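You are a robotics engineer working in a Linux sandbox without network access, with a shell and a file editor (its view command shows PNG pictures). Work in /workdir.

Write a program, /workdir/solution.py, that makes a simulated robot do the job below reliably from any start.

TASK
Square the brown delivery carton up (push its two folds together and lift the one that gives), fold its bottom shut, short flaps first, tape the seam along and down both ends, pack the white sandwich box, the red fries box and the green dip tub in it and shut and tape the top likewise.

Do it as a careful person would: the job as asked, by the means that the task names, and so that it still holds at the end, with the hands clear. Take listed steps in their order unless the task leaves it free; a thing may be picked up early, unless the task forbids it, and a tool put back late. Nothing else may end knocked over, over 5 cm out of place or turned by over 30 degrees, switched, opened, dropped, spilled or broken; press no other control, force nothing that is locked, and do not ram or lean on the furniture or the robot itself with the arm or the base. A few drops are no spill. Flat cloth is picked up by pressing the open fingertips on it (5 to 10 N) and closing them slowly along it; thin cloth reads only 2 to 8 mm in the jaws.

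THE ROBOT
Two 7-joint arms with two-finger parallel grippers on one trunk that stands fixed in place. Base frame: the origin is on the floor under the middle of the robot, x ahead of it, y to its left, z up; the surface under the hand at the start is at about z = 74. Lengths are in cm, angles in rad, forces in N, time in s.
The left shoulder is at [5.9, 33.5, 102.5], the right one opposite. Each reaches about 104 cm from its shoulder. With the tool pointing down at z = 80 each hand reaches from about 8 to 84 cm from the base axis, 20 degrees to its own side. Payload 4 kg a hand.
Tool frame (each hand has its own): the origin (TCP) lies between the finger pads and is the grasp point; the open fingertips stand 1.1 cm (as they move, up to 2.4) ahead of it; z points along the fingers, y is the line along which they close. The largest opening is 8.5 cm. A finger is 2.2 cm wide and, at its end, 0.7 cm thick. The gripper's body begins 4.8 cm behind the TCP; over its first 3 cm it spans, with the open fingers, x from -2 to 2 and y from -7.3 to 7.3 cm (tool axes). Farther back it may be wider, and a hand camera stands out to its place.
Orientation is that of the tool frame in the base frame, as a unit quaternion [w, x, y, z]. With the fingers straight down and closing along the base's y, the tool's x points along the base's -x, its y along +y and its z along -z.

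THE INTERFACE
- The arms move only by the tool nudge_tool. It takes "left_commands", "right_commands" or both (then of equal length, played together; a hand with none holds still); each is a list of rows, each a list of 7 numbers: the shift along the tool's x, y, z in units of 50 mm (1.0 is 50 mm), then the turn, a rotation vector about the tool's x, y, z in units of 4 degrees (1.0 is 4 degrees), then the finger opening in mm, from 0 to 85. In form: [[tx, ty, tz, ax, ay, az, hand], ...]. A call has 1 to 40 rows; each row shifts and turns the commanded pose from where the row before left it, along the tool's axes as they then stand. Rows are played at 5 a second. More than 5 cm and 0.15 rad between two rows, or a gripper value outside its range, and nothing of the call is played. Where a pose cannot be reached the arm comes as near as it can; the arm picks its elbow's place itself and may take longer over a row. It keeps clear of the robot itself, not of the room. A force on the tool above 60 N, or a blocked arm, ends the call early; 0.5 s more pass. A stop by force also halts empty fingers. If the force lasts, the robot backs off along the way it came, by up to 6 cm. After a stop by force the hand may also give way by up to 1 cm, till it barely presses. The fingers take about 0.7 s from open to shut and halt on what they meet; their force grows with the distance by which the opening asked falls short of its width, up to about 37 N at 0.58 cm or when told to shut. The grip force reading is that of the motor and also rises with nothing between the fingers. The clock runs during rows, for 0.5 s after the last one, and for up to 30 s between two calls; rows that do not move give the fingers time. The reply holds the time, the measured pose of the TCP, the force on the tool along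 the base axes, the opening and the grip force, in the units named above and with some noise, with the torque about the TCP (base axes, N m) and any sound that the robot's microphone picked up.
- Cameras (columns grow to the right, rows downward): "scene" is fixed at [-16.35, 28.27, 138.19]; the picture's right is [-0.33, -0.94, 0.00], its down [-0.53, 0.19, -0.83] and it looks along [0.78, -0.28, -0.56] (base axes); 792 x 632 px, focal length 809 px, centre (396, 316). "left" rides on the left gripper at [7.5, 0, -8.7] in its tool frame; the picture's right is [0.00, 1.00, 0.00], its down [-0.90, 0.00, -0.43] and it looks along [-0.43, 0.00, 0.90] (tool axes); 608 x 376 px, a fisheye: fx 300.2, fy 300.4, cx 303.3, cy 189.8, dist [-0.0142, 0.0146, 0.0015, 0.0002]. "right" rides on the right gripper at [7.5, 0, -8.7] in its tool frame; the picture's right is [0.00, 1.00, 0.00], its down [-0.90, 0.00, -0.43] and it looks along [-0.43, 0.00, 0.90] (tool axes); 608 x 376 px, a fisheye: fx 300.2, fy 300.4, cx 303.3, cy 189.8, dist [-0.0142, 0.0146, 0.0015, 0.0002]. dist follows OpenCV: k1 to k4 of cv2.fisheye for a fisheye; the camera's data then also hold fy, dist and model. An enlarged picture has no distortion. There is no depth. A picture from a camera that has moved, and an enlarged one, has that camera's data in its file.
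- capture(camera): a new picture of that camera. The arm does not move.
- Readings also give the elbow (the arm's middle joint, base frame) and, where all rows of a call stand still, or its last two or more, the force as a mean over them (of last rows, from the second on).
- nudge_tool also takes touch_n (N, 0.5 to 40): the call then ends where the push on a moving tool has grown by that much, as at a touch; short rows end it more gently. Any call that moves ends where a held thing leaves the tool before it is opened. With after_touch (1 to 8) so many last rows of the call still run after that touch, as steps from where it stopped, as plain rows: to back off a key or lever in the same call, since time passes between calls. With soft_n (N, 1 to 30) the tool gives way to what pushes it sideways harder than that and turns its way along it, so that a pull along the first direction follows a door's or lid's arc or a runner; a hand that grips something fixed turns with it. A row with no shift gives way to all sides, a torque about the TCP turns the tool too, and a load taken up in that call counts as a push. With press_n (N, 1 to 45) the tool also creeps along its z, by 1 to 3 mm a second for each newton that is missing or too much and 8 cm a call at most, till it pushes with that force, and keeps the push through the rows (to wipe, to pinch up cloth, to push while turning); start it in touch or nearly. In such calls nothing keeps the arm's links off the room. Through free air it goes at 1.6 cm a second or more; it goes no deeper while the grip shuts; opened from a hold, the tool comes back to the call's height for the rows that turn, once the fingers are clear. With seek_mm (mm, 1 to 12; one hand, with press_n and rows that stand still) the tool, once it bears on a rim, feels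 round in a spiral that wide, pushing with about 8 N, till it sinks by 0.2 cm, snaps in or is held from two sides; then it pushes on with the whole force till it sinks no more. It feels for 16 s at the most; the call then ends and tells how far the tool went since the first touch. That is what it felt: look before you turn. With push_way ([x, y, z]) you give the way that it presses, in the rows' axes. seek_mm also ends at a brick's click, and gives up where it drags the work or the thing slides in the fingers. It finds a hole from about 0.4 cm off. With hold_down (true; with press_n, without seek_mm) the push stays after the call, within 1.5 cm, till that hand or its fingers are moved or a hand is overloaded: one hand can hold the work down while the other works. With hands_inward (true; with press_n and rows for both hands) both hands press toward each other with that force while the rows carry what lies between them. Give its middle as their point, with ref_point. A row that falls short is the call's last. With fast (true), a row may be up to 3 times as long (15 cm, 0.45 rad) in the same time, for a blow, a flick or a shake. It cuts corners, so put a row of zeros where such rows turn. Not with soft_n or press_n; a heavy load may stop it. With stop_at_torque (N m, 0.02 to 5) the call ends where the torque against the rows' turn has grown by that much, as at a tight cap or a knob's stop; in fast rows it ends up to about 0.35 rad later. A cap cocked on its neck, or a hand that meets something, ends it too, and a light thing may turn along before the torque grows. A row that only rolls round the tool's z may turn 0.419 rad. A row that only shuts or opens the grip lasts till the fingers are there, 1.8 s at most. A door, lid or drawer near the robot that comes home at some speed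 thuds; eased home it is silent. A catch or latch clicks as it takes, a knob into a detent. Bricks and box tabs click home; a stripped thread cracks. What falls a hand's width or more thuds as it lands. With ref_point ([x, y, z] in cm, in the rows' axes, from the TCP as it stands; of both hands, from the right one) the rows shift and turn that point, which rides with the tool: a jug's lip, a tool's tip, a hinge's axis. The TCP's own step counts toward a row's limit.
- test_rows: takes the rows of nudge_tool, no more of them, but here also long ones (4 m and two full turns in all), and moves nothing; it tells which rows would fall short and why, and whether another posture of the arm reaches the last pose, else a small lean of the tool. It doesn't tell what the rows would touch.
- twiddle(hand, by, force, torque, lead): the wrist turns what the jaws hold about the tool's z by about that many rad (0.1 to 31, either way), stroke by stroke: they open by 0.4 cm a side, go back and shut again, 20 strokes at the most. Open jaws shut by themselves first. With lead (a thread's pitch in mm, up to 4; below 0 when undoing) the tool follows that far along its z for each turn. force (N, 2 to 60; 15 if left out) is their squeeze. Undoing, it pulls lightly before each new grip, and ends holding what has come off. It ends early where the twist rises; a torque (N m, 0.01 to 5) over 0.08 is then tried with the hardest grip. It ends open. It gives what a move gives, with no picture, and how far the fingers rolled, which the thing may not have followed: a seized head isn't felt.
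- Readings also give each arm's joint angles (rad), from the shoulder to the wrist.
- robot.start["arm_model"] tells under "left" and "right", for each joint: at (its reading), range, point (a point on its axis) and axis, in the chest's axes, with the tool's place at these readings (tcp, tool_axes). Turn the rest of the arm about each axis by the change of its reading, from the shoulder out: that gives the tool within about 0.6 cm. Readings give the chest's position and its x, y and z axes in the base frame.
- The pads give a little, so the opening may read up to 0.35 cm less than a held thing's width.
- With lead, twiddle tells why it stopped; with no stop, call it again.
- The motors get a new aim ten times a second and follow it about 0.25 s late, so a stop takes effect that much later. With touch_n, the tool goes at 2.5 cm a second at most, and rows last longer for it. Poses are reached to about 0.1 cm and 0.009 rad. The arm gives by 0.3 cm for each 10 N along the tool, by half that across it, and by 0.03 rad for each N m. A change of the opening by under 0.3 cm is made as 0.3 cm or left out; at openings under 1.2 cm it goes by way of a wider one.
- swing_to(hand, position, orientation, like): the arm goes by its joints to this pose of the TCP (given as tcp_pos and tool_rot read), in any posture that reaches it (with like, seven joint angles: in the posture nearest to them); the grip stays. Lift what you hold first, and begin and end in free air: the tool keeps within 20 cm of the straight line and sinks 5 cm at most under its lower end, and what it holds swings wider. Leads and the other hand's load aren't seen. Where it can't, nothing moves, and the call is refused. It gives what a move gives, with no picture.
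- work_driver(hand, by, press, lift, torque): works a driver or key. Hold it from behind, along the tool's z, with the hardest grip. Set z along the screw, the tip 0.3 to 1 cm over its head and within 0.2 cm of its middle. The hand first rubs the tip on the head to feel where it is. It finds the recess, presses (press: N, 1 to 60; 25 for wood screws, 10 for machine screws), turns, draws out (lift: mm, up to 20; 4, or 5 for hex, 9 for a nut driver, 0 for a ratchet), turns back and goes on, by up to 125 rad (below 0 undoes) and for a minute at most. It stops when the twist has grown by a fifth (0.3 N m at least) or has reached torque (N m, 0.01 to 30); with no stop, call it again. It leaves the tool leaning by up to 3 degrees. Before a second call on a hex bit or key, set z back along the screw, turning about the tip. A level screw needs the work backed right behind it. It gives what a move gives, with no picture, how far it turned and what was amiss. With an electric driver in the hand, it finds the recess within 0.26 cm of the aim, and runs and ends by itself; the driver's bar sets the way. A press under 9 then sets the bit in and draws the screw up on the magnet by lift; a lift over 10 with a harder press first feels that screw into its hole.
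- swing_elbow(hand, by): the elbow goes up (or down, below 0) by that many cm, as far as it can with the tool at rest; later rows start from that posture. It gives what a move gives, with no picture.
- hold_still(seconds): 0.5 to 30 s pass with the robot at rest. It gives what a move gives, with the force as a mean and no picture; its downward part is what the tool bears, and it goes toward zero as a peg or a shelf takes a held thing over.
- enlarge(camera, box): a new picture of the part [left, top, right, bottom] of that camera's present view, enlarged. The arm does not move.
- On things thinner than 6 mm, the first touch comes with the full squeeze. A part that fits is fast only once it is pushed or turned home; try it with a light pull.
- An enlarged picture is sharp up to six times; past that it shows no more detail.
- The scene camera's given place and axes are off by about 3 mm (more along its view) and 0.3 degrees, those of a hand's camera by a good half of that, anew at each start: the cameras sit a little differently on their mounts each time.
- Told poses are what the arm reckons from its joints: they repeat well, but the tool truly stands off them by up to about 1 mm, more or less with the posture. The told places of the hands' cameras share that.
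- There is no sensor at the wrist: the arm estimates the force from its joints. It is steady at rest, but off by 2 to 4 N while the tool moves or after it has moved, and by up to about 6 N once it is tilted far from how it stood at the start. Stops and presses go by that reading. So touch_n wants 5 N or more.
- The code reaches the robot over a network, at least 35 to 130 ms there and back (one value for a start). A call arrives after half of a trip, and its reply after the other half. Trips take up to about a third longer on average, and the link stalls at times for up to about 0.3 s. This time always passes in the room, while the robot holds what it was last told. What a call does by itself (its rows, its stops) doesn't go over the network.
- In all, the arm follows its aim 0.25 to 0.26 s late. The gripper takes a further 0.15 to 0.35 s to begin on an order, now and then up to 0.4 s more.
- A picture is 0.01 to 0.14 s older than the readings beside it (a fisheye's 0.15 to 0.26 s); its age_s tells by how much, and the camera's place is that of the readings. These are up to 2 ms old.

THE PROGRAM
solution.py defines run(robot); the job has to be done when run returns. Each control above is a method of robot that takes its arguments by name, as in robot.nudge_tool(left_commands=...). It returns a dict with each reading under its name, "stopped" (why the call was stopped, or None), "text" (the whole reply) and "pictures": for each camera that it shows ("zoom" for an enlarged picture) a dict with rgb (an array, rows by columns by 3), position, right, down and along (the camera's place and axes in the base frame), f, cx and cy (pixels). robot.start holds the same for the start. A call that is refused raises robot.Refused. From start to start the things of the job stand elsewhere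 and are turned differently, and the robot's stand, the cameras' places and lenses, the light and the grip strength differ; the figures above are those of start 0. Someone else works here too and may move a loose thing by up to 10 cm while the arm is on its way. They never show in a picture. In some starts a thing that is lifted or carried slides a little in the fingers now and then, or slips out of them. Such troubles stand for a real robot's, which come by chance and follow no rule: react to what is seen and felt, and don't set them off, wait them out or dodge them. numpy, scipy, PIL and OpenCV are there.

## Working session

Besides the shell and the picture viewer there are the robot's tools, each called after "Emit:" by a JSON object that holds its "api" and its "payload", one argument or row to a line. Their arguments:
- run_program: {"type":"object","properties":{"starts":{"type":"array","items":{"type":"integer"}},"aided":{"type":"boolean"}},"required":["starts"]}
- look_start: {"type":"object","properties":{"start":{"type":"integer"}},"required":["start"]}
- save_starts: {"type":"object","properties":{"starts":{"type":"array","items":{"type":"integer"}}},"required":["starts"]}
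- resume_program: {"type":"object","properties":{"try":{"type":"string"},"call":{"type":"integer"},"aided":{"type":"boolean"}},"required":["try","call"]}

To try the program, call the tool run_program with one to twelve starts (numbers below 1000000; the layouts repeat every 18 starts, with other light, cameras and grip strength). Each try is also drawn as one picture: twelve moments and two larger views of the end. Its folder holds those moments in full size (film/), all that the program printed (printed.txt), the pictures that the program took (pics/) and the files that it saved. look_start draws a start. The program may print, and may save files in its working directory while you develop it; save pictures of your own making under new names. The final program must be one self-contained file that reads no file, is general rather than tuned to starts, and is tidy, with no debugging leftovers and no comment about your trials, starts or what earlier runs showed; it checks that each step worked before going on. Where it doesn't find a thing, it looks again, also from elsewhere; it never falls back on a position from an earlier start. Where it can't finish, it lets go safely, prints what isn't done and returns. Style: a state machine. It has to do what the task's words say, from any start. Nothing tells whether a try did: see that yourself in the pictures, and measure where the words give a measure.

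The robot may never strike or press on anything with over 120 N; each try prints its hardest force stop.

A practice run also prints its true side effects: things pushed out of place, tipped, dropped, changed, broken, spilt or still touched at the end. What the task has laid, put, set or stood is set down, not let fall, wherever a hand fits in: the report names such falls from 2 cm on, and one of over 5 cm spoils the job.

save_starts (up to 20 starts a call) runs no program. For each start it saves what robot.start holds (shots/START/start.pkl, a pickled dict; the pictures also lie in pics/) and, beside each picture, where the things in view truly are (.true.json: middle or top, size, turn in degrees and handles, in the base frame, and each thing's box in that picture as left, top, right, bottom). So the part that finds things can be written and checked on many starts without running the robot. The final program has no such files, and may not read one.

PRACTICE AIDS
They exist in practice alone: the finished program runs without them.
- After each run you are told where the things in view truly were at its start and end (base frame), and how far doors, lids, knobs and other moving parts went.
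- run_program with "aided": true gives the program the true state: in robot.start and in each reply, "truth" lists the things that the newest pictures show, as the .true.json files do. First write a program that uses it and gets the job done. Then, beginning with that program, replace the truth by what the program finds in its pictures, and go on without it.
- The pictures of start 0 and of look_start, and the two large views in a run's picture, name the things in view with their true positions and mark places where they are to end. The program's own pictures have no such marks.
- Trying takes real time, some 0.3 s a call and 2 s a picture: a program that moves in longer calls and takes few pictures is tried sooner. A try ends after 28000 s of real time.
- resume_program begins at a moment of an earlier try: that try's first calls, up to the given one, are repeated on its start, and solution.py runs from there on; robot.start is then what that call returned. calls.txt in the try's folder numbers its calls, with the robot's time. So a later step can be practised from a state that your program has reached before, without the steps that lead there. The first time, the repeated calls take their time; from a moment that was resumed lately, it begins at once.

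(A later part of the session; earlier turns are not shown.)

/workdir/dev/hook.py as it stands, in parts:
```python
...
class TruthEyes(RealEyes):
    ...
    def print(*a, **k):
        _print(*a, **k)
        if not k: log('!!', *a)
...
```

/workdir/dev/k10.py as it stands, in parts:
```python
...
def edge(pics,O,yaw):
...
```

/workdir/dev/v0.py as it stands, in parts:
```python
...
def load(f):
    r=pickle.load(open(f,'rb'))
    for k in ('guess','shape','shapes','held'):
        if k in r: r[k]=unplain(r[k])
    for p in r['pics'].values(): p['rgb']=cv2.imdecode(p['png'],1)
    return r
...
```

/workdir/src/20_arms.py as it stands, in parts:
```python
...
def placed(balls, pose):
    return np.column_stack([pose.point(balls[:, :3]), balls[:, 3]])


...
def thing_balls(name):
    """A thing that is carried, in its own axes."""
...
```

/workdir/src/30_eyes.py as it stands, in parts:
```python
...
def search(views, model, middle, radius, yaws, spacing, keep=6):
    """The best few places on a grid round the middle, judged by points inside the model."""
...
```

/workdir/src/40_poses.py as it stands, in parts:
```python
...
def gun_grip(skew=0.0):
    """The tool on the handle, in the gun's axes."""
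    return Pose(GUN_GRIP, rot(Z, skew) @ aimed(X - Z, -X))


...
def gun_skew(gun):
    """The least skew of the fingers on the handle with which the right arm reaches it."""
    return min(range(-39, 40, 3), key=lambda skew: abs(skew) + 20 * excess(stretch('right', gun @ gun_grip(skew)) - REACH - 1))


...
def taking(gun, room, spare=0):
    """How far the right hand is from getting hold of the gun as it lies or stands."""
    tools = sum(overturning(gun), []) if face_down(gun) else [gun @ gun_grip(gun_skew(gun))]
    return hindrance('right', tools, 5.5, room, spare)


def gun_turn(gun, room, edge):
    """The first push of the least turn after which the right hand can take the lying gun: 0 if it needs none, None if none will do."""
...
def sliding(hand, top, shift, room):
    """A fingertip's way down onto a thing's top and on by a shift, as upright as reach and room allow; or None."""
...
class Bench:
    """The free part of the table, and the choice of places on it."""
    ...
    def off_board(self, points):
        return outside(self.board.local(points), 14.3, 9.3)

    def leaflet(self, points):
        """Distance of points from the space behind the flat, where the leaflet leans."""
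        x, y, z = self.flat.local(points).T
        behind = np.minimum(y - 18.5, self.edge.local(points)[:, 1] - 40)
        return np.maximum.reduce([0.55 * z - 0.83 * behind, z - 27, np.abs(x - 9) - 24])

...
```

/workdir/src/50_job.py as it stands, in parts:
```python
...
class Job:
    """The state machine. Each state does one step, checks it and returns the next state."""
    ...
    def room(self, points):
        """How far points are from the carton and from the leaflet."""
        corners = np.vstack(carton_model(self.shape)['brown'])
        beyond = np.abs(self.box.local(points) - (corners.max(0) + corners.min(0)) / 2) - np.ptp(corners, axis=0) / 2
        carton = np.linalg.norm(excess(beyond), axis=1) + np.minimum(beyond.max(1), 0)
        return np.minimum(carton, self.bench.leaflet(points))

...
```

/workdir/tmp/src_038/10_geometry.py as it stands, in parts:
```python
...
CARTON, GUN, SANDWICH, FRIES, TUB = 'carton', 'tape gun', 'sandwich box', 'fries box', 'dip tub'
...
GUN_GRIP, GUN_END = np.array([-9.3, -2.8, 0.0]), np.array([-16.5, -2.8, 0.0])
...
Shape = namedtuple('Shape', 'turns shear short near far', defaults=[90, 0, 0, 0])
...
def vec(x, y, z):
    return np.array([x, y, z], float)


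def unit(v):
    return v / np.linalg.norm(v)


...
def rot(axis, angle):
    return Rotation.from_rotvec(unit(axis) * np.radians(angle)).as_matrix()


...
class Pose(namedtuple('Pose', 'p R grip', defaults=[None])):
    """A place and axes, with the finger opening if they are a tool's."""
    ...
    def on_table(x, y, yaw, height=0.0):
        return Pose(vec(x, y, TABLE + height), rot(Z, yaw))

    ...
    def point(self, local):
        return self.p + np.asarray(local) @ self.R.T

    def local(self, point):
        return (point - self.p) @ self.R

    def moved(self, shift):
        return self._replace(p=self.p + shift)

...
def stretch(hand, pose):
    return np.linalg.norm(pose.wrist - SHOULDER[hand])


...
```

```bash
cd /workdir && cat dev/dry3.py; cat dev/v0.py | head -40; cat vt.sh; python3 -c "
import json; d=json.load(open('dev/layouts.json')); print(type(d), list(d)[:3]); print(d[list(d)[0]])"; head -c 400 tmp/guns.json
```

```text
# random lies of food and gun: how does the dry job go on from there
src=open('dev/dry.py').read().split('for START in')[0]; exec(src)
rng=np.random.default_rng(int(sys.argv[2])); KIND=sys.argv[1]
Fake_n=Fake.nudge_tool
def nudge(s,touch_n=None,**c):
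    r=Fake_n(s,touch_n,**c)
    if touch_n==6: r['stopped']='touch as was asked'
    return r
Fake.nudge_tool=nudge
for k in range(int(sys.argv[3])):
    START=int(rng.integers(18)); t0=time.time()
    r=Fake(pickle.load(open(f'shots/{START}/start.pkl','rb'))); j=r.job=Job(r); j.survey(); b=j.bench; trace=[]
    if KIND=='food':
        j.shape=Shape(UPRIGHT); j.box=j.work=b.work_place(UPRIGHT,j.food,True); names=list(j.food); i=int(rng.integers(3)); name=names[i]
        for n in names[:i]: j.food.pop(n)
        while True:
            p=j.food[name].p+rng.uniform(0,1)*(j.box.p-j.food[name].p)+vec(*rng.normal(0,14 if name==TUB else 8,2),0)
            pl=Pose.on_table(*p[:2],rng.uniform(-180,180),BOARD*(b.off_board(p)<0)); B=placed(thing_balls(name),pl)[:,:3]
            if min(j.room(B).min(),b.edge.local(B)[:,1].min(),np.abs(b.off_board(B)).min()+1.5,*(outside(o.local(B),SIZE[n][0]/2,SIZE[n][1]/2).min() for n,o in j.food.items() if n!=name))>2.8: break
        j.food[name]=pl; state=j.pack; end='put_in'; j.watch()
    else:
        name=GUN; j.shape=Shape(BOTTOM_UP,90,90,90,90); j.box=j.work=b.work_place(BOTTOM_UP,j.food); j.gun_home=j.gun
        while True:
            p=j.box.point(vec(28,4,0)+vec(*rng.normal(0,11,2),0)); pl=Pose.on_table(*p[:2],rng.uniform(-180,180),3); B=placed(thing_balls(GUN),pl)
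            if (j.room(B[:,:3])-B[:,3]).min()>-1 and b.edge.local(p)[1]>4: break
        j.gun=pl; state=j.locate_gun; end='fetch_gun'; j.watch()
        Eyes.fallen_gun=lambda s,g:g
    o=f'{START:2} {name[:4]} {j.box.local(pl.p)[:2].round(0)} yaw {wrap(pl.yaw-j.box.yaw):4.0f} r{np.linalg.norm((pl.p-SHOULDER["right"])[:2]):3.0f}:'
    for _ in range(12):
        n=state.__name__; o+=' '+n
        if n==end: break
        try:
            if n=='push_gun': t=gun_turn(j.gun,j.room,b.edge)
            state=state()
            if n=='push_gun': j.gun=spun(j.gun,t); o+=f"({t:.0f})"
            if n=='slide_gun': o+=f'{j.box.local(j.gun.p)[:2].round(0)}'
        except Trouble as t: o+=f' !! {t}'; break
    print(o.replace(' locate_gun','').replace(' locate_food','').replace(' pack',''),f'[{time.time()-t0:.0f}s]','; '.join(f'{a} {h} {k} {v:.1f}' for (a,h,k),v in r.worst.items() if v>1),*r.notes[:2],flush=True)
import pickle,json,time,sys,glob
from PIL import Image
np.set_printoptions(precision=2,suppress=True,linewidth=200)
L=json.load(open('dev/layouts.json'))
TN = {SANDWICH: 'white sandwich box', FRIES: 'red fries box', TUB: 'green dip tub', GUN: 'red tape gun', CARTON:'brown delivery carton'}
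class R: pass
ST0=pickle.load(open("shots/0/start.pkl","rb"))
def arms_of(reading,carrying=None):
    r=R(); r.start={**ST0,**reading}; a=Arms(r,None)
    if carrying:
        a.carrying=carrying
        for h,t in carrying.items():
            if t: a.held[h]=gun_grip() if t==GUN else food_grip(t,36 if t==TUB else 5)
    return a
def overlay(v,colour,items=(),raw=False):
    im=v.rgb.copy()
    if not raw:
        m=v.maps[colour]; im[m>.5]=(im[m>.5]*.5+np.array([255,0,255])*.5).astype(np.uint8); z=np.abs(m)<.01; im[z]=(im[z]*.6+np.array([0,0,255])*.4).astype(np.uint8)
    for model,pose,col in items:
        for solids in model.values():
            cv2.drawContours(im,cv2.findContours(v.outline(solids,pose),cv2.RETR_LIST,cv2.CHAIN_APPROX_NONE)[0],-1,col,1)
    return im
def sheet(ims,cols,w,name='tmp/m.png',labels=None):
    h=int(w*.66); W=np.zeros((h*((len(ims)+cols-1)//cols),w*cols,3),np.uint8)
    for k,im in enumerate(ims):
        s=min(w/im.shape[1],h/im.shape[0]); im=cv2.resize(im,None,fx=s,fy=s,interpolation=cv2.INTER_AREA)[:h,:w]
        if labels: cv2.putText(im,str(labels[k]),(3,16),0,.55,(255,255,0),1)
        W[h*(k//cols):h*(k//cols)+im.shape[0],w*(k%cols):w*(k%cols)+im.shape[1]]=im
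    Image.fromarray(W).save(name)
def start_views(s):
    st=pickle.load(open(f'shots/{s}/start.pkl','rb')); a=arms_of(st)
    return [View(st['pictures'][c],a) for c in ('scene','left','right')]

def unplain(v):
    if isinstance(v,tuple) and v and isinstance(v[0],str) and v[0]=='Pose': return Pose(v[1],v[2])
    if isinstance(v,tuple) and v and isinstance(v[0],str) and v[0]=='Shape': return Shape(*v[1:])
    if isinstance(v,list): return [unplain(x) for x in v]
    return v
def load(f):
    r=pickle.load(open(f,'rb'))
#!/bin/bash
cd /workdir; n=$1; shift; cat src/10_geometry.py src/20_arms.py src/3*.py src/40_poses.py dev/v0.py dev/$n.py > tmp/t_$n.py; python3 tmp/t_$n.py "$@"
<class 'dict'> ['0', '1', '2']
{'brown delivery carton': {'name': 'brown delivery carton', 'centre': [59.9, -4.4, 74.2], 'size': [24.0, 10.1, 0.4], 'yaw': -61.0, 'tilt': 0, 'foot_top_z': [74.0, 74.3], 'box': [138, 137, 180, 195]}, 'white sandwich box': {'name': 'white sandwich box', 'centre': [51.8, 20.3, 77.3], 'size': [13.5, 5.6, 4.3], 'yaw': -159.0, 'tilt': 0, 'foot_top_z': [75.2, 79.5], 'box': [196, 100, 283, 215]}, 'brown delivery carton inside': {'name': 'brown delivery carton inside', 'top': [56.0, -6.5, 82.8], 'size': [22.8, 15.8], 'yaw': -61.0}, 'red fries box': {'name': 'red fries box', 'centre': [48.7, 29.2, 77.2], 'size': [10.5, 5.4, 4.0], 'yaw': -164.0, 'tilt': 0, 'foot_top_z': [75.2, 79.2], 'box': [277, 87, 343, 182]}, 'green dip tub': {'name': 'green dip tub', 'centre': [45.8, 37.7, 77.1], 'size': [5.2, 5.2, 3.8], 'yaw': -161.0, 'tilt': 0, 'foot_top_z': [75.2, 79.0], 'box': [361, 93, 405, 138]}, 'black order board': {'name': 'black order board', 'centre': [48.9, 28.8, 74.6], 'size': [18.0, 28.0, 1.2], 'yaw': -161.0, 'tilt': 0, 'foot_top_z': [74.0, 75.2], 'box': [187, 39, 420, 215]}}
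{"100": [95.2811733219364, -36.16216314291368, 44.42789324279243], "101": [94.33631230831396, -33.96771508929854, 22.474720008762016], "102": [66.06346243054024, -57.88927219251665, -1.3384799693329241], "103": [95.0895425906002, -36.60716619176698, 41.33847996933294], "104": [71.00405878221585, -63.114487491928045, -2.474720008762021], "105": [76.08366926257274, -58.343967700495085, -1.1282665644
```

```bash
cd /workdir && cat src/30_eyes.py
```

```text
# ------------------------------------------------------------------------------ models of the things
# A model maps a colour to the convex solids that show it; a solid is an array of points on its edges.

def prism(outline, depth, cuts=3):
    """The solid that a polygon sweeps along a vector."""
    ring = np.concatenate([np.linspace(a, b, cuts, endpoint=False) for a, b in zip(outline, np.roll(outline, -1, 0))])
    return np.concatenate([ring, ring + depth])


def block(length, width, low, high, middle=(0, 0)):
    corners = [vec(middle[0] + i * length / 2, middle[1] + j * width / 2, low) for i, j in ((1, 1), (-1, 1), (-1, -1), (1, -1))]
    return prism(np.array(corners), (high - low) * Z)


def drum(*rims):
    """A round solid from pairs of radius and height."""
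    return np.array([vec(r * c, r * s, z) for r, z in rims for c, s in map(cos_sin, range(0, 360, 15))])


@lru_cache(None)
def carton_model(shape):
    c, s = cos_sin(shape.shear)
    top = vec(17 * c, 0, 0.4 + 17 * s)
    folds = [vec(-12.2, 0, -8.7), vec(12.2, 0, -8.7), vec(12.2, 0, -8.7) + top, vec(-12.2, 0, -8.7) + top]
    near, far = (shape.near, shape.far) if shape.turns == BOTTOM_UP else (shape.far, shape.near)
    upper = (near, shape.short, far, shape.short)
    ends = {-1: upper if shape.turns <= BOTTOM_UP else (90,) * 4, 1: upper if shape.turns == UPRIGHT else (0,) * 4}
    panels = []
    for index, (a, b) in enumerate(zip(folds, folds[1:] + folds[:1])):
        along = unit(b - a)
        inward = np.cross(along, Y)
        rim = HALF_WALL * Y
        panels.append(prism(np.array([a - rim, b - rim, b + rim, a + rim]) - 0.2 * inward, 0.4 * inward, 6))
        for end, angles in ends.items():
            c, s = cos_sin(angles[index])
            reach, normal = FLAP * (c * end * Y + s * inward), c * inward - s * end * Y
            p, q = a + end * rim + 0.5 * along, b + end * rim - 0.5 * along
            panels.append(prism(np.array([p, q, q + reach, p + reach]) - 0.2 * normal, 0.4 * normal, 6))
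    stance = Pose(MIDDLE[shape.turns] * Z, rot(X, -90 * shape.turns))
    return {'brown': [stance.point(panel) for panel in panels]}


MODELS = {GUN: {'red': [block(13, 2.2, -1.4, 1.4, (-12.5, -2.8))], 'hub': [drum((3.6, 2.5))],
                'warm': [drum((5.4, -2.4), (5.4, 2.4))]},
          SANDWICH: {'print': [np.vstack([block(12.8, 5.0, 4.3, 4.3), block(9, 5.4, 2.4, 2.6)])]},
          FRIES: {'red': [block(10.5, 5.4, 0, 4.0)]},
          TUB: {'green': [drum((2.1, 0), (2.6, 3.4), (2.6, 3.8))]}}
# The tape gun with its loose tape, and how it may come to rest: on its back, or on edge in one of three ways.
FALLEN = {'red': MODELS[GUN]['red'],
          'warm': MODELS[GUN]['warm'] + [prism(np.array([vec(4.7, 2.6, -2.4), vec(9.5, -6.6, -2.4), vec(10.5, -7.2, -2.4)]), 4.8 * Z)]}
STANCES = [Pose(GUN_HEIGHT * Z, np.eye(3)),
           *(Pose(height * Z, rot(X, -90) @ rot(Z, pitch)) for height, pitch in ((5.4, -21.5), (5.4, 50), (6, 186.4)))]
# The tape gun on its face, from the handle's end: its white back plate hides most of the roll.
FACE_DOWN = {'red': [block(9, 2.2, -1.9, 0.9, (2, 0))], 'warm': [block(5.6, 2.4, 2.4, 2.4, (16.5, -6.3))],
             'bare': [block(11, 4.5, 2.9, 2.9, (14, -1))]}


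# ------------------------------------------------------------------------------------------ seeing

def square(size):
    return np.ones((size, size), np.uint8)


def filled(mask, gap=3):
    """The convex hulls of a mask's patches, taken across small gaps."""
    mask = cv2.morphologyEx(mask.astype(np.uint8), cv2.MORPH_CLOSE, square(gap))
    for outline in cv2.findContours(mask, cv2.RETR_EXTERNAL, cv2.CHAIN_APPROX_SIMPLE)[0]:
        cv2.fillConvexPoly(mask, cv2.convexHull(outline), 1)
    return mask > 0


def colour_maps(rgb, scale):
    """For each of the things' colours a map, 1 where it shows and -1 where not; scale is in pixels a cm."""
    image = cv2.GaussianBlur(rgb.astype(np.float32), (0, 0), 0.8)
    high, low = image.max(2), image.min(2)
    grey = (high - low < 0.24 * high) & (high > 70) & (high < 245)
    cast = np.median(image[grey] / image[grey].mean(1, keepdims=True), 0) if grey.sum() > 2000 else np.ones(3)
    burnt = np.clip((image - 240) / 12, 0, 1).max(2, keepdims=True)
    r, g, b = np.moveaxis(np.log((image + 6) / (cast + burnt * (1 - cast))), 2, 0)
    redness, yellowness = r - g, g - b
    brown = (yellowness > np.where(g > np.log(252), 0.07, 0.17)) & (redness > -0.04) & (redness < 1.1 * yellowness + 0.05)
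    red = (redness > 0.3) & (redness > 2 * yellowness)
    green = (redness < -0.15) & (yellowness > 0.12)
    pinkness = (redness - 0.8 * excess(yellowness)).astype(np.float32)
    paper = cv2.dilate(low, square(7)) > 0.5 * np.percentile(low, 85)
    paper &= cv2.dilate(cv2.morphologyEx(filled(red).astype(np.uint8), cv2.MORPH_OPEN, square(int(2 * scale))), square(9)) == 0
    ink = cv2.morphologyEx(excess(pinkness), cv2.MORPH_TOPHAT, square(9)) * paper * high
    strokes = (ink > 5) & (cv2.blur(ink, (int(scale),) * 2) > 1.8)
    masks = {'brown': brown, 'warm': brown | red, 'bare': ~(brown | red), 'red': filled(red), 'hub': filled(red),
             'green': filled(green), 'print': filled(strokes, int(1.3 * scale) | 1)}
    return {colour: mask.astype(np.float32) * 2 - 1 for colour, mask in masks.items()}


class View:
    """A picture without lens distortion, and for each colour a map: 1 seen, -1 not there, 0 hidden."""

    def __init__(self, picture, arms):
        axes = np.column_stack([picture['right'], picture['down'], picture['along']])
        self.camera = Pose(np.array(picture['position'], float), axes)
        self.rgb, self.f = np.ascontiguousarray(picture['rgb']), picture['f']
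        self.centre, self.weight = np.array([picture['cx'], picture['cy']]) - 0.5, 0.4
        masks = colour_maps(self.rgb, np.clip(0.8 * self.f * max(-axes[2, 2], 0.6) / max(self.camera.p[2] - TABLE - 5, 1), 5, 16))
        if picture.get('model') == 'fisheye':
            lens = np.array([[self.f, 0, self.centre[0]], [0, picture['fy'], self.centre[1]], [0, 0, 1]])
            self.f, self.centre, self.weight = 260, np.array([400.0, 240.0]), 1.0
            plain = np.array([[260, 0, 400], [0, 260, 240], [0, 0, 1.0]])
            maps = cv2.fisheye.initUndistortRectifyMap(lens, np.array(picture['dist'], float), np.eye(3), plain, (800, 480), cv2.CV_32FC1)
            self.rgb = cv2.remap(self.rgb, *maps, cv2.INTER_LINEAR)
            masks = {colour: cv2.remap(mask, *maps, cv2.INTER_LINEAR) for colour, mask in masks.items()}
        self.size = self.rgb.shape[:2]
        self.shade = np.log(cv2.GaussianBlur(self.rgb.max(2).astype(np.float32), (0, 0), 1) + 8)
        self.shade -= np.percentile(self.shade, 75)
        self.robot = self._balls(np.vstack([arms.balls(hand) for hand in HANDS]))
        held = self._balls(np.vstack([placed(arms.load(hand), arms.pose(hand)) for hand in HANDS]))
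        self.maps = {colour: np.where(held | self.robot & (mask < 0), 0, mask) for colour, mask in masks.items()}

    def project(self, points):
        """Pixels and depths."""
        local = self.camera.local(points)
        return self.centre + self.f * local[..., :2] / np.maximum(local[..., 2:], 0.1), local[..., 2]

    def sample(self, image, points):
        pixels = self.project(points)[0].astype(np.float32)
        values = cv2.remap(image, pixels.reshape(-1, *pixels.shape[-2:]), None, cv2.INTER_LINEAR)
        return values.reshape(pixels.shape[:-1] + image.shape[2:])

    def tint(self, points):
        """How much more red than green and than blue there is at the points."""
        colours = self.sample(np.log(cv2.GaussianBlur(self.rgb.astype(np.float32), (0, 0), 2) + 6), points)
        return colours[..., :1] - colours[..., 1:]

    def outline(self, solids, pose):
        mask = np.zeros(self.size, np.uint8)
        for solid in solids:
            pixels, depth = self.project(pose.point(solid))
            if np.count_nonzero(depth > 1.5) > 2:
                cv2.fillConvexPoly(mask, cv2.convexHull((16 * pixels[depth > 1.5]).astype(np.int32)), 1, shift=4)
        return mask

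    def score(self, model, pose):
        return self.weight * sum(cv2.sumElems(cv2.copyTo(self.maps[colour], self.outline(solids, pose)))[0]
                                 for colour, solids in model.items())

    def _balls(self, balls):
        mask = np.zeros(self.size, np.uint8)
        shell = np.array([unit(vec(*p)) for p in product((-1, 0, 1), repeat=3) if any(p)])
        for centre, radius in zip(balls[:, :3], balls[:, 3]):
            if self.camera.local(centre)[2] > 2 * radius or np.linalg.norm(centre - self.camera.p) > 16:
                mask |= self.outline([1.08 * radius * shell], Pose(centre, np.eye(3)))
        return mask > 0


def refine(views, model, pose, step=2.0, finest=0.06):
    """Slide and turn a model on the table till it covers the most of its colours."""
    def score(trial):
        return sum(view.score(model, trial) for view in views)

    radius = max(np.hypot(solid[:, 0], solid[:, 1]).max() for solids in model.values() for solid in solids)
    moves = sorted((m for m in product((-1, 0, 1), repeat=3) if 0 < np.abs(m).sum() < 3), key=lambda m: np.abs(m).sum())
    start, best = pose, score(pose)
    for _ in range(200):
        for x, y, turn in moves:
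            trial = pose @ Pose(vec(x, y, 0) * step, rot(Z, 80 * turn * step / radius))
            value = score(trial)
            if value > best and np.linalg.norm(trial.p - start.p) < 12:
                best, pose = value, trial
                break
        else:
            step /= 2
            if step < finest:
                break
    return pose, best


def agreement(views, model, pose):
    """Share of the model's outline that has its colours, share of the rim round it that has not, pixels seen."""
    totals = np.zeros((len(model), 4))
    for view, (index, (colour, solids)) in product(views, enumerate(model.items())):
        inner, evidence = view.outline(solids, pose), view.maps[colour]
        rim = cv2.dilate(inner, square(15)) > cv2.dilate(inner, square(7))
        totals[index] += [view.weight * np.count_nonzero(sign * evidence[part] > 0.1) for part in (inner > 0, rim) for sign in (1, -1)]
    hits, misses, spilt, clear = totals.T
    return (hits / (hits + misses + 1)).min(), clear[0] / (spilt[0] + clear[0] + 1), hits[0]


def search(views, model, middle, radius, yaws, spacing, keep=6):
    """The best few places on a grid round the middle, judged by points inside the model."""
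    span = np.arange(-radius, radius + 0.01, spacing)
    grid = middle + np.stack(np.meshgrid(span, span, [0.0]), -1)[:, :, 0]
    rng = np.random.default_rng(0)
    points = {colour: np.concatenate([rng.dirichlet(np.full(len(solid), 2 / len(solid)), 36 // len(solids) + 1) @ solid for solid in solids])
              for colour, solids in model.items()}
    colour, inner = next(iter(points.items()))
    near = np.max([view.sample(view.maps[colour], grid + inner[:, 2].mean() * Z) for view in views], 0)
    places = grid[cv2.dilate(near, square(5)) > 0][:30000]
    if not len(places):
        return []
    scores = np.array([sum(view.sample(view.maps[colour], places[:, None] + inner @ rot(Z, yaw).T).sum(1)
                           for view in views for colour, inner in points.items()) for yaw in yaws])
    found = []
    while len(found) < keep and np.isfinite(scores.max()):
        turn, index = np.unravel_index(scores.argmax(), scores.shape)
        found.append(Pose(places[index], rot(Z, yaws[turn])))
        scores[:, np.linalg.norm(places - places[index], axis=1) < 5] = -np.inf
    return found


def best_fit(views, model, starts):
    """The fit from any of the starting places that the pictures bear out best."""
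    def merit(pose):
        inner, rim, pixels = agreement(views, model, pose)
        return (inner + rim) * min(1, pixels / 150) + 0.03 * np.log(pixels + 1)

    pose = max((refine(views, model, start, 1.0, 0.3)[0] for start in starts), key=merit)
    return refine(views, model, pose, 0.4)[0]


def pale_oblongs(views, grid, length, width):
    """For each point of a grid: how plain the edges and the print of a pale, even oblong round it are. Sizes are in steps."""
    shades = np.array([view.sample(view.shade, grid) for view in views])
    bare, brown, ink = (np.array([view.sample(view.maps[colour], grid) for view in views]) for colour in ('bare', 'brown', 'print'))
    behind_card = np.array([cv2.dilate(cv2.erode(patches, square(9)), square(7)) for patches in brown]) >= 0
    shown = ((np.abs(bare) > 0.99) & ~behind_card).astype(np.float32)

    def mean(values, size, witnesses=1):
        return cv2.blur((values * shown).sum(0), size) / np.maximum(cv2.blur(shown.sum(0), size), witnesses)

    edges, slopes = [], np.gradient(shades, axis=(1, 2))
    for axis, strip, half in ((0, (length - 8, 1), width // 2), (1, (1, width - 6), length // 2)):
        steps = np.abs([cv2.blur(slope, tuple(np.minimum(strip, 16))) for slope in slopes[axis]])
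        sharp = steps - np.minimum(np.roll(steps, 3, axis + 1), np.roll(steps, -3, axis + 1))
        edges += [np.roll(mean(np.clip(sharp / 0.02, 0, 0.85) + np.clip(sharp / 0.4, 0, 0.25), strip), side * half, axis) for side in (-1, 1)]
    flaws = (bare < 0) | (shades < -0.4) | (np.hypot(*slopes) > np.where(ink > 0, 0.09, 0.03))
    return (np.min(edges, 0) + np.mean(edges, 0)) / 2 - mean(flaws, (length - 6, width - 6)) + 0.4 * mean(ink > 0, (length - 20, 3), 2)


class Eyes:
    """Finds the things in the three cameras' pictures."""

    def __init__(self, robot, arms):
        self.robot, self.arms = robot, arms
        self.views, self.taken = {}, None

    def look(self):
        """The views of the moment. A camera behind the tape gun shows nothing else."""
        if self.taken is not self.arms.reading:
            self.views, self.taken = {}, self.arms.reading
        cameras = [name for name in ('scene', *HANDS) if self.arms.carrying.get(name) != GUN]
        for name in cameras:
            if name not in self.views:
                self.views[name] = View(self.robot.capture(camera=name)['pictures'][name], self.arms)
        return [self.views[name] for name in cameras]

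    def find(self, model, middle, radius, yaws, spacing, guess=None, least=0.68, fewest=150):
        """Where a model fits in all pictures or at least in one, or None; a guess that fits well saves the search."""
        views = self.look()
        if guess:
            pose = best_fit(views, model, [guess])
            inner, rim, pixels = agreement(views, model, pose)
            if inner > 0.85 and rim > 0.8 and pixels > 1000:
                return pose
        starts = search(views, model, middle, radius, yaws, spacing) + [guess] * bool(guess)
        if starts:
            pose = best_fit(views, model, starts)
            for witnesses in (views, *([view] for view in views)):
                inner, rim, pixels = agreement(witnesses, model, pose)
                if inner > least and rim > 0.65 and pixels > fewest:
                    return pose
        return None

    def survey(self):
        """All the things that are in view."""
        middle, found = vec(65, -10, TABLE), {}
        found[CARTON] = self.find(carton_model(Shape(LYING, FLAT)), middle, 45, np.arange(-150, 10, 10), 2.5)
        found[GUN] = self.find(MODELS[GUN], middle + GUN_HEIGHT * Z, 70, np.arange(-80, 120, 10), 1.2)
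        found[FRIES] = self.find(MODELS[FRIES], middle + BOARD * Z, 70, np.arange(0, 180, 20), 1.2)
        if found[FRIES]:
            found[TUB] = self.find(MODELS[TUB], found[FRIES].p, 20, [0], 1.2)
            found[SANDWICH] = self.find(MODELS[SANDWICH], found[FRIES].p, 16, np.arange(0, 180, 20), 1.2)
        return {name: pose for name, pose in found.items() if pose}

    def table_edge(self, flat):
        """The table's near edge, as a pose whose y leads onto the table."""
        views = self.look()
        depths = np.arange(-32, -9, 0.25)
        strip = np.stack(np.meshgrid(np.arange(-40.0, 40), depths, [0.0]), -1)[:, :, 0]
        options = []
        for turn in range(-24, 25):
            frame, steps = flat @ Pose(0 * X, rot(Z, turn)), 0
            for view in views:
                seen = np.abs(view.sample(view.maps['brown'], frame.point(strip))) > 0.99
                values = view.sample(view.shade, frame.point(strip))
                steps = steps + (np.clip(values[6:] - values[:-6], -0.4, 0.6) * seen[6:] * seen[:-6]).sum(1)
            steps = np.convolve(steps, np.ones(5), 'same')
            options.append((steps.max(), frame @ Pose(depths[steps.argmax() + 3] * Y, np.eye(3))))
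        return max(options, key=lambda option: option[0])[1]

    def carton(self, guess, shape):
        return self.find(carton_model(shape), guess.p, 14, guess.yaw + np.arange(-30, 31, 10), 2.0, guess)

    def likeliest(self, box, shapes):
        views = self.look()
        fits = {shape: refine(views, carton_model(shape), box, 2.0, 0.1) for shape in shapes}
        shape = max(shapes, key=lambda shape: fits[shape][1])
        return shape, fits[shape][0]

    def taped(self, box, deck):
        """Whether a strip that is more orange than the card runs along the seam and down both ends."""
        stations = [(-HALF_LENGTH, -3), (-HALF_LENGTH, -1.5), *((x, 0) for x in range(-10, 11, 4)), (HALF_LENGTH, -1.5), (HALF_LENGTH, -3)]
        points = np.array([[vec(x, y, deck + z) for y in (-1.2, 1.2, -4.5, 4.5)] for x, z in stations])
        seen = np.zeros(len(stations), bool)
        for view, side in zip(self.look()[1:], (-1, 1)):
            tints = view.tint(box.point(points))
            contrast = tints[:, :2].mean(1) - tints[:, 2:].mean(1)
            seen |= (side * points[:, 0, 0] > -HALF_LENGTH) & (contrast > (0.04, 0.1)).any(1)
        return seen.all()

    def tails(self, box, turns):
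        """How plainly the ends of the bottom's tape show where they are after so many quarter turns."""
        stance, plainness = box @ Pose(MIDDLE[turns] * Z, rot(X, -90 * turns)), 0
        for view, side in zip(self.look()[1:], (-1, 1)):
            points = stance.point([[vec(side * HALF_LENGTH, y, z) for y in (-4.5, -3.5, -2.5) for z in across]
                                   for across in ((-1.5, -0.5, 0.5, 1.5), (-5.5, -4, 4, 5.5))])
            tints, seen = view.tint(points).sum(2), view.sample(view.maps['brown'], points) > 0.5
            if seen.sum(1).min() > 2:
                plainness += np.median(tints[0, seen[0]]) - np.median(tints[1, seen[1]])
        return plainness

    def gun(self, guess):
        return self.find(MODELS[GUN], guess.p, 30, np.arange(0, 360, 10), 1.0, guess._replace(R=rot(Z, guess.yaw)))

    def fallen_gun(self, guess):
        """The gun in the stance that fits best, or else on its face."""
        best, seen = 0, None
        for stance in STANCES:
            model = {colour: [stance.point(solid) for solid in solids] for colour, solids in FALLEN.items()}
            place = self.find(model, vec(*guess.p[:2], TABLE), 30, np.arange(0, 360, 10), 1.0, least=0.55)
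            if place:
                gun, hub = place @ stance, {'hub': MODELS[GUN]['hub']}
                score = sum(view.score(model, place) + (gun.local(view.camera.p)[2] > 3) * view.score(hub, gun) for view in self.look())
                if score / (20 + place.gap(guess)[0]) > best:
                    best, seen = score / (20 + place.gap(guess)[0]), gun
        return seen or self.overturned_gun(guess)

    def overturned_gun(self, guess):
        seen = self.find(FACE_DOWN, guess.p, 30, np.arange(0, 360, 10), 1.0)
        return seen and seen @ Pose(0 * X, rot(X, 180)) @ Pose(-GUN_END, np.eye(3))

    def food(self, name, guess):
        if name == TUB:
            seen = self.find(MODELS[TUB], guess.p, 40, [0], 1.0, guess)
            return seen and seen._replace(R=guess.R)
        seen = self.find(MODELS[name], guess.p, 22, guess.yaw + np.arange(-90, 90, 15), 1.0, guess, fewest=600 if name == SANDWICH else 150)
        return self.tumbled_sandwich(guess) if name == SANDWICH and not seen else seen

    def tumbled_sandwich(self, guess):
        """The sandwich box with any long side up, by the four edges of that side."""
        views, (length, *sides), span = self.look(), SIZE[SANDWICH], np.arange(-120, 120) / 4
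        grid = np.stack(np.meshgrid(span, span, [0.0]), -1)[:, :, 0]
        best, seen, distance = 0.53, None, np.linalg.norm(grid, axis=2)
        for (width, height), turn in product((sides, sides[::-1]), range(-90, 90, 3)):
            frame = Pose(guess.p, rot(Z, guess.yaw + turn))
            scores = pale_oblongs(views, frame.point(grid + height * Z), round(4 * length), round(4 * width)) * (distance < 23) - distance / 180
            if scores.max() > best:
                best, seen = scores.max(), frame._replace(p=frame.point(grid.reshape(-1, 3)[scores.argmax()]))
        return seen
```

```bash
cd /workdir && cat > dev/v51.py <<'E'
G=json.load(open('tmp/guns.json'))
for k,(x,y,yaw) in G.items():
    g=Pose.on_table(x,y,yaw,3); s=gun_skew(g)
    print(k,int(k)%18,round(x),round(y),round(yaw),s,round(stretch('right',g@gun_grip(s)),1),round(stretch('right',g@gun_grip(0)),1))
for s in range(-39,40,6):
    t=gun_grip(s); w=(55+0.4*abs(s))/20
    P=t.point([vec(a,sg*(w+b),c) for a in (-1.1,1.1) for sg in (-1,1) for b in (0,.7) for c in (1.5,-1.5)])
    print(s, round(np.hypot(P[:,0],P[:,1]).min()-5.4,2))
E
./vt.sh v51; grep -h "lower:\|fingers do not" runs/04[01]_start*/log.txt | grep -c STOP
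```

```text
100 10 95 -36 44 -9 71.1 74.0
101 11 94 -34 22 0 62.6 62.6
102 12 66 -58 -1 0 39.3 39.3
103 13 95 -37 41 -6 70.5 72.5
104 14 71 -63 -2 0 46.0 46.0
105 15 76 -58 -1 0 47.5 47.5
106 16 95 -37 45 -9 71.0 74.0
107 17 99 -35 54 -36 70.9 81.6
108 0 92 -28 34 0 63.9 63.9
109 1 71 -66 20 0 58.9 58.9
110 2 100 -32 51 -33 70.8 80.2
111 3 94 -35 50 -12 70.8 74.9
112 4 95 -36 43 -6 71.0 73.0
113 5 96 -38 30 0 68.6 68.6
114 6 92 -32 46 0 70.8 70.8
115 7 70 -64 -14 0 42.1 42.1
116 8 91 -35 56 -15 70.3 75.7
117 9 68 -66 13 0 53.7 53.7
-39 -0.15
-33 0.13
-27 0.45
-21 0.8
-15 1.16
-9 1.53
-3 1.91
3 2.21
9 2.55
15 2.94
21 2.82
27 2.48
33 2.12
39 1.75
11
```

```bash
cd /workdir && sed -n 40,80p dev/v0.py; python3 -c "
import json; d=json.load(open('runs/041_start258/states.json')); print(list(d)); print(json.dumps(d['177'])[:1500])"; grep -n "RESUME" -A22 dev/hook.py | sed -n 1,80p
```

```text
    r=pickle.load(open(f,'rb'))
    for k in ('guess','shape','shapes','held'):
        if k in r: r[k]=unplain(r[k])
    for p in r['pics'].values(): p['rgb']=cv2.imdecode(p['png'],1)
    return r
class Rb:
    def __init__(s,pics): s.pics=pics
    def capture(s,camera): return {'pictures':s.pics}
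def eyes_of(r):
    a=arms_of(r['reading'],r['carrying'])
    if r.get('held'):
        for h,v in zip(HANDS,r['held']):
            if v: a.held[h]=v
    return Eyes(Rb(r['pics']),a)
['3', '23', '27', '30', '34', '49', '70', '89', '106', '117', '123', '127', '134', '143', '156', '167', '173', '177', '178', '182', '186', '187', '191', '192', '196']
{"state": "slide_gun", "job": {"box": {"~P": [[64.53647101217331, -13.907082031087564, 74.0], [[0.43718229796215224, 0.8993729139508991, 0.0], [-0.8993729139508991, 0.43718229796215224, 0.0], [0.0, 0.0, 1.0]], null]}, "shape": {"~S": [1, 90, 77, 38, 38]}, "bench": {"~B": {"flat": {"~P": [[63.89260866151062, -10.605312839973074, 74.0], [[0.5990980668845979, 0.800675656089991, 0.0], [-0.8006756560899909, 0.5990980668845979, 0.0], [0.0, 0.0, 0.9999999999999998]], null]}, "edge": {"~P": [[51.12151506336255, -23.28991643280723, 74.0], [[0.7047001996018978, 0.7095051998971149, 0.0], [-0.7095051998971148, 0.7047001996018978, 0.0], [0.0, 0.0, 0.9999999999999997]], null]}, "gun": {"~P": [[92.14555893606708, -31.617598915646063, 77.0], [[0.6699378300008367, -0.7424172034198631, 0.0], [0.742417203419863, 0.6699378300008367, 0.0], [0.0, 0.0, 1.0000000000000002]], null]}, "board": {"~P": [[51.78154591074809, 13.109494906990605, 74.0], [[-0.7744561389676861, 0.6326276067444924, 0.0], [-0.6326276067444924, -0.7744561389676861, 0.0], [0.0, 0.0, 1.0]], null]}}}, "work": {"~P": [[64.0, -14.0, 74.0], [[0.4226182617406994, 0.90630778703665, 0.0], [-0.90630778703665, 0.4226182617406994, 0.0], [0.0, 0.0, 1.0]], null]}, "gun": {"~P": [[91.75107291136403, -37.51642832950707, 77.0], [[-0.2787698632212692, -0.9603579350219353, 0.0], [0.9603579350219352, -0.27876986322126923, 0.0], [0.0, 0.0, 1.0000000000000004]], null]}, "gun_home": {"~P": [[92.44484346357949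, -31.73948849999296, 77.0], [[0.6910348232
221:    st = RESUME[min(RESUME, key=lambda t: abs(t - robot.start['time_s']))]
222-    tap.truth = {**st['truth'], **tap.truth}
223-    vars(job).update(dec(st['job'])); vars(job.arms).update(dec(st['arms']))
224-    if not hasattr(job.bench, 'gun'): job.bench.gun = job.gun_home or job.gun
225-    if 'experiment' in globals(): return experiment(job, tap)
226-    job.run(getattr(job, st['state']))
227-
228-JOB0 = Roller.__init__.__code__.co_firstlineno - 6
229-def run(robot):
230-    global print, Eyes
231-    tap = Tap(robot)
232-    def print(*a, **k):
233-        _print(*a, **k)
234-        if not k: log('!!', *a)
235-    Eyes = TruthEyes
236-    if 'arm_model' not in robot.start: tap.start = {**tap.hold_still(seconds=0.5), 'arm_model': ARM_MODEL}
237-    job = Job(tap); tap.job = job
238-    try:
239-        for name in ('square', 'turn', 'fold_short', 'fold_long', 'fetch_gun', 'tape', 'return_gun', 'inspect', 'pack', 'finish', 'make_room', 'check_square', 'draw_in', 'locate_gun', 'push_gun', 'overturn_gun', 'locate_food', 'put_in', 'pass_on', 'slide_food', 'slide_gun', 'lift_gun'): logged(job, tap, name)
240:        if RESUME: resume(job, tap, robot)
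241-        else: job.run(job.survey)
242-    except Exception:
243-        log(traceback.format_exc()); raise
```

```bash
cd /workdir && grep -n "^def dec" -A14 dev/hook.py; cat > dev/v52.py <<'E'
import re as _re
exec(_re.search(r'^def dec.*?(?=^\S)', open('dev/hook.py').read()+'\nx', _re.S|_re.M).group(0)) if 0 else None
def dec(v):
    if isinstance(v,dict):
        if '~P' in v: return Pose(np.array(v['~P'][0]),np.array(v['~P'][1]),v['~P'][2])
        if '~S' in v: return Shape(*v['~S'])
        if '~B' in v:
            b=Bench.__new__(Bench); vars(b).update(dec(v['~B'])); return b
        return {k:dec(x) for k,x in v.items()}
    if isinstance(v,list): return [dec(x) for x in v]
    return v
exec(open('src/50_job.py').read())
def job_of(run,n):
    st=json.load(open(f'runs/{run}/states.json'))[str(n)]
    j=Job.__new__(Job); vars(j).update(dec(st['job'])); return j
E
cat > dev/v53.py <<'E'
exec(open('dev/v52.py').read())
j=job_of('041_start258',177); g=j.gun; print(g.p,g.yaw,j.bench.flat.local(g.p),j.bench.edge.local(g.p))
balls=placed(thing_balls(GUN),g)
def gap(shift):
    points = balls[:, :3] + shift
    gaps = [j.room(points), np.abs(j.bench.off_board(points))]
    return min(np.min(gaps - balls[:, 3]), j.bench.edge.local(g.p + shift)[1] - 8)
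print(gap(0*X), j.bench.leaflet(g.p[None]))
for length in (3,6,10,15,21):
  o=''
  for angle in range(0,360,20):
    shift = length * rot(Z, angle) @ X
    ok=min(gap(share * shift) for share in np.linspace(0.1, 1, 7)) > min(gap(0 * X), 0) - 0.2
    if ok:
        top=g.p+2.6*Z-2.7*unit(shift)
        o+=f" {angle}:{'W' if sliding('right',top,shift,j.room) else '-'}{gun_turn(g.moved(shift-unit(shift)),j.room,j.bench.edge)}"
  print(length,o)
j=job_of('041_start262',223); g=j.gun; print(g.p,g.R,j.box.local(g.p),j.bench.edge.local(g.p), g.point(GUN_GRIP), taking(g,j.room))
E
./vt.sh v53; Q=1 ./rl.sh 041_start262 215 224; Q=1 ./rl.sh 041_start255 237 250; ./vt.sh v49 041_start262/223 041_start255/247
```

```text
200:def dec(v):
201-    if not isinstance(v, dict): return v
202-    if '~P' in v: return Pose(np.array(v['~P'][0]), np.array(v['~P'][1]), v['~P'][2])
203-    if '~S' in v: return Shape(*v['~S'])
204-    if '~s' in v: return set(v['~s'])
205-    if '~B' in v:
206-        b = Bench.__new__(Bench); vars(b).update(dec(v['~B'])); return b
207-    return {k: dec(x) for k, x in v.items()}
208-STATES = {}
209-def logged(job, tap, name):
210-    real = getattr(Job, name)
211-    def state(self):
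212-        if sys._getframe(1).f_code.co_name == 'run':
213-            STATES[tap.n] = dict(state=name, job=enc({k: v for k, v in vars(job).items() if k not in ('robot', 'arms', 'eyes', 'setbacks')}),
214-                                 arms=enc({k: getattr(job.arms, k) for k in ('aim', 'carrying', 'held')}), truth=tap.truth.copy())
[ 91.75 -37.52  77.  ] 106.18680002190504 [38.24  6.18  3.  ] [38.73 18.8   3.  ]
6.698933035884004 [19.24]
3  0:WNone 20:WNone 40:WNone 60:WNone 80:WNone 100:WNone 120:WNone 140:WNone 160:WNone 180:WNone 200:WNone 220:WNone 240:WNone 260:WNone 280:WNone 300:WNone 320:WNone 340:WNone
6  0:WNone 20:WNone 40:WNone 60:WNone 80:WNone 100:WNone 120:WNone 140:WNone 160:WNone 180:WNone 200:WNone 220:WNone 240:WNone 260:WNone 280:WNone 300:WNone 320:WNone 340:WNone
10  0:WNone 80:WNone 100:WNone 120:WNone 140:WNone 160:WNone 180:WNone 200:WNone 220:WNone 240:WNone 260:WNone 280:WNone 300:WNone 320:WNone 340:WNone
15  0:WNone 120:WNone 180:WNone 280:WNone 300:WNone 320:WNone 340:WNone
21  0:-None 300:WNone 320:-None 340:-None
[ 96.01 -49.57  80.  ] [[-0.29  0.03  0.96]
 [ 0.95 -0.11  0.29]
 [ 0.11  0.99  0.  ]] [46.08 13.88  6.  ] [49.97 18.65  6.  ] [ 98.62 -58.11  76.18] 53.20673966368015
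[215] 540s fetch_gun:435 |r p(37.3 -2.9 6.0) e(0.0 -0.0 3.0) F(1 -0 -4) w2.20/30 q(-0.5 1.1 -0.1 1.3 -1.1 0.7 -1.3) => lbf=86 fbf=34 lw=90 Kbf=40 rbf=87 d(0.2 -0.1) -0 t90 in(-3.7 1.9 4.0)
>> tape at call 215
[216] 546s tape:975 |r p(29.6 0.0 33.2) e(-7.7 2.9 27.2) F(1 -1 -4) ROL(22.90 -0.03 -4.59) M(0.15 0.13 0.16) w2.20/30 q(-0.7 0.8 -0.6 1.1 -0.3 1.0 0.9) => lbf=86 fbf=34 lw=90 Kbf=40 rbf=87 d(0.2 -0.1)
[217] 548s release:695<tape:977 |r p(29.5 0.0 33.3) e(-0.0 0.0 0.0) F(2 -2 -0) w5.05/0 q(-0.7 0.8 -0.6 1.1 -0.3 0.9 0.9) ['heard: thud'] => lbf=86 fbf=34 lw=90 Kbf=40 rbf=87 d(0.2 -0.1) -0 t90
[218] 550s tape:977 hold_still
DROP 8 hub(76.4 -42.8 97.6) local(30.7 0.0 23.6) edge 9
!! tape: the tape gun slipped out of the fingers
[219] 550s rise:127<back_off:140 |l p(-5.5 -0.0 32.9) e(-0.0 0.0 0.3) F(-1 -1 -1) w8.02/0 q(0.1 0.6 -0.8 1.3 0.3 0.7 0.2)
>> locate_gun at call 219
[220] 554s look_around:158<locate_gun:456 |r p(23.8 -12.2 36.0) e(-5.7 -12.3 2.7) F(1 -0 -0) w8.51/0 q(-0.4 0.3 -0.3 1.5 -0.0 0.9 0.2)
   see fallen (97.0 -52.9 78.7) 107 face (1.0 0.3 0.0) true [76.3, -42.4, 101.5] 121.0 tilt 90 False
LIES (76.3 -42.4 101.5) tilt 90 local(30 0) edge 10 far 71 off 128 stale turn None
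>> push_gun at call 223
!! push_gun: the tape gun stands where no hand gets at it
[224] 564s rise:127<back_off:140 |l p(-5.5 -0.0 33.0) e(0.0 -0.0 0.1) F(0 -2 0) w8.02/0 q(0.1 0.6 -0.8 1.3 0.3 0.7 0.2)
>> locate_gun at call 224
[237] 563s fetch_gun:435 |r p(40.6 0.8 6.1) e(-4.5 -3.4 3.1) F(-1 -3 -2) w2.20/43 q(-0.4 1.2 0.1 0.9 -1.0 0.9 -1.5) => lbf=86 fbf=38 lw=90 Kbf=40 rbf=86 d(0.1 -0.1) 1 t90 in(-3.5 1.8 3.6)
>> tape at call 237
[238] 570s tape:975 |r p(32.1 0.1 29.4) e(-8.5 -0.7 23.4) F(-1 -2 -3) ROL(18.87 0.07 -4.54) M(-0.18 -0.13 -0.30) w2.20/42 q(-0.6 1.0 -0.5 0.8 -0.5 1.2 0.8) => lbf=86 fbf=38 lw=90 Kbf=40 rbf=86 d(0.1 -
[239] 572s release:695<tape:977 |r p(32.1 0.1 29.4) e(-0.1 0.1 0.0) F(-3 -2 1) w4.95/0 q(-0.6 1.0 -0.5 0.8 -0.5 1.2 0.8) => lbf=86 fbf=38 lw=90 Kbf=40 rbf=86 d(-1.5 -0.0) -2 t90
[240] 573s tape:977 hold_still ['heard: thud']
DROP 9 hub(77.8 -35.5 94.1) local(29.5 0.1 20.1) edge 10
!! tape: the tape gun slipped out of the fingers
[241] 575s back_off:138<recover:81 |r p(32.1 0.1 29.4) e(0.0 0.0 0.0) F(-2 -2 2) w5.96/0 q(-0.6 1.0 -0.5 0.8 -0.5 1.2 0.8)
[242] 577s back_off:139<recover:81 |r p(33.1 -1.8 32.0) e(1.0 -1.8 2.6) F(-2 0 3) w5.96/0 q(-0.6 1.0 -0.5 0.7 -0.5 1.3 0.7)
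[243] 578s rise:127<back_off:140 |l p(-5.5 -0.0 32.9) e(-0.0 -0.0 0.5) F(0 -1 -1) w8.01/0 q(-0.1 0.6 -0.9 1.4 0.3 0.7 0.3) |r p(33.0 -1.7 32.9) e(-0.1 -0.0 0.9) F(-2 -1 1) w5.96/0 q(-0.6 1.0 -0.5 0.7 
>> locate_gun at call 243
[244] 581s look_around:158<locate_gun:456 |r p(22.6 -12.0 36.0) e(-10.5 -10.3 3.1) F(-0 -2 -1) w8.51/0 q(-0.1 0.3 -0.1 1.5 0.0 0.8 0.0)
   see down  None  0.1s
   see fallen None true [78.5, -36.8, 98.2] 120.0 tilt 90 False
[248] 589s look_around:158<locate_gun:456 |r p(16.7 -4.2 36.0) e(-5.9 7.8 0.0) F(0 -2 1) w8.51/0 q(0.1 0.4 -0.1 1.3 0.1 0.9 -0.2)
   see down  None  0.1s
   see fallen None true [78.5, -36.8, 98.2] 120.0 tilt 90 False
```

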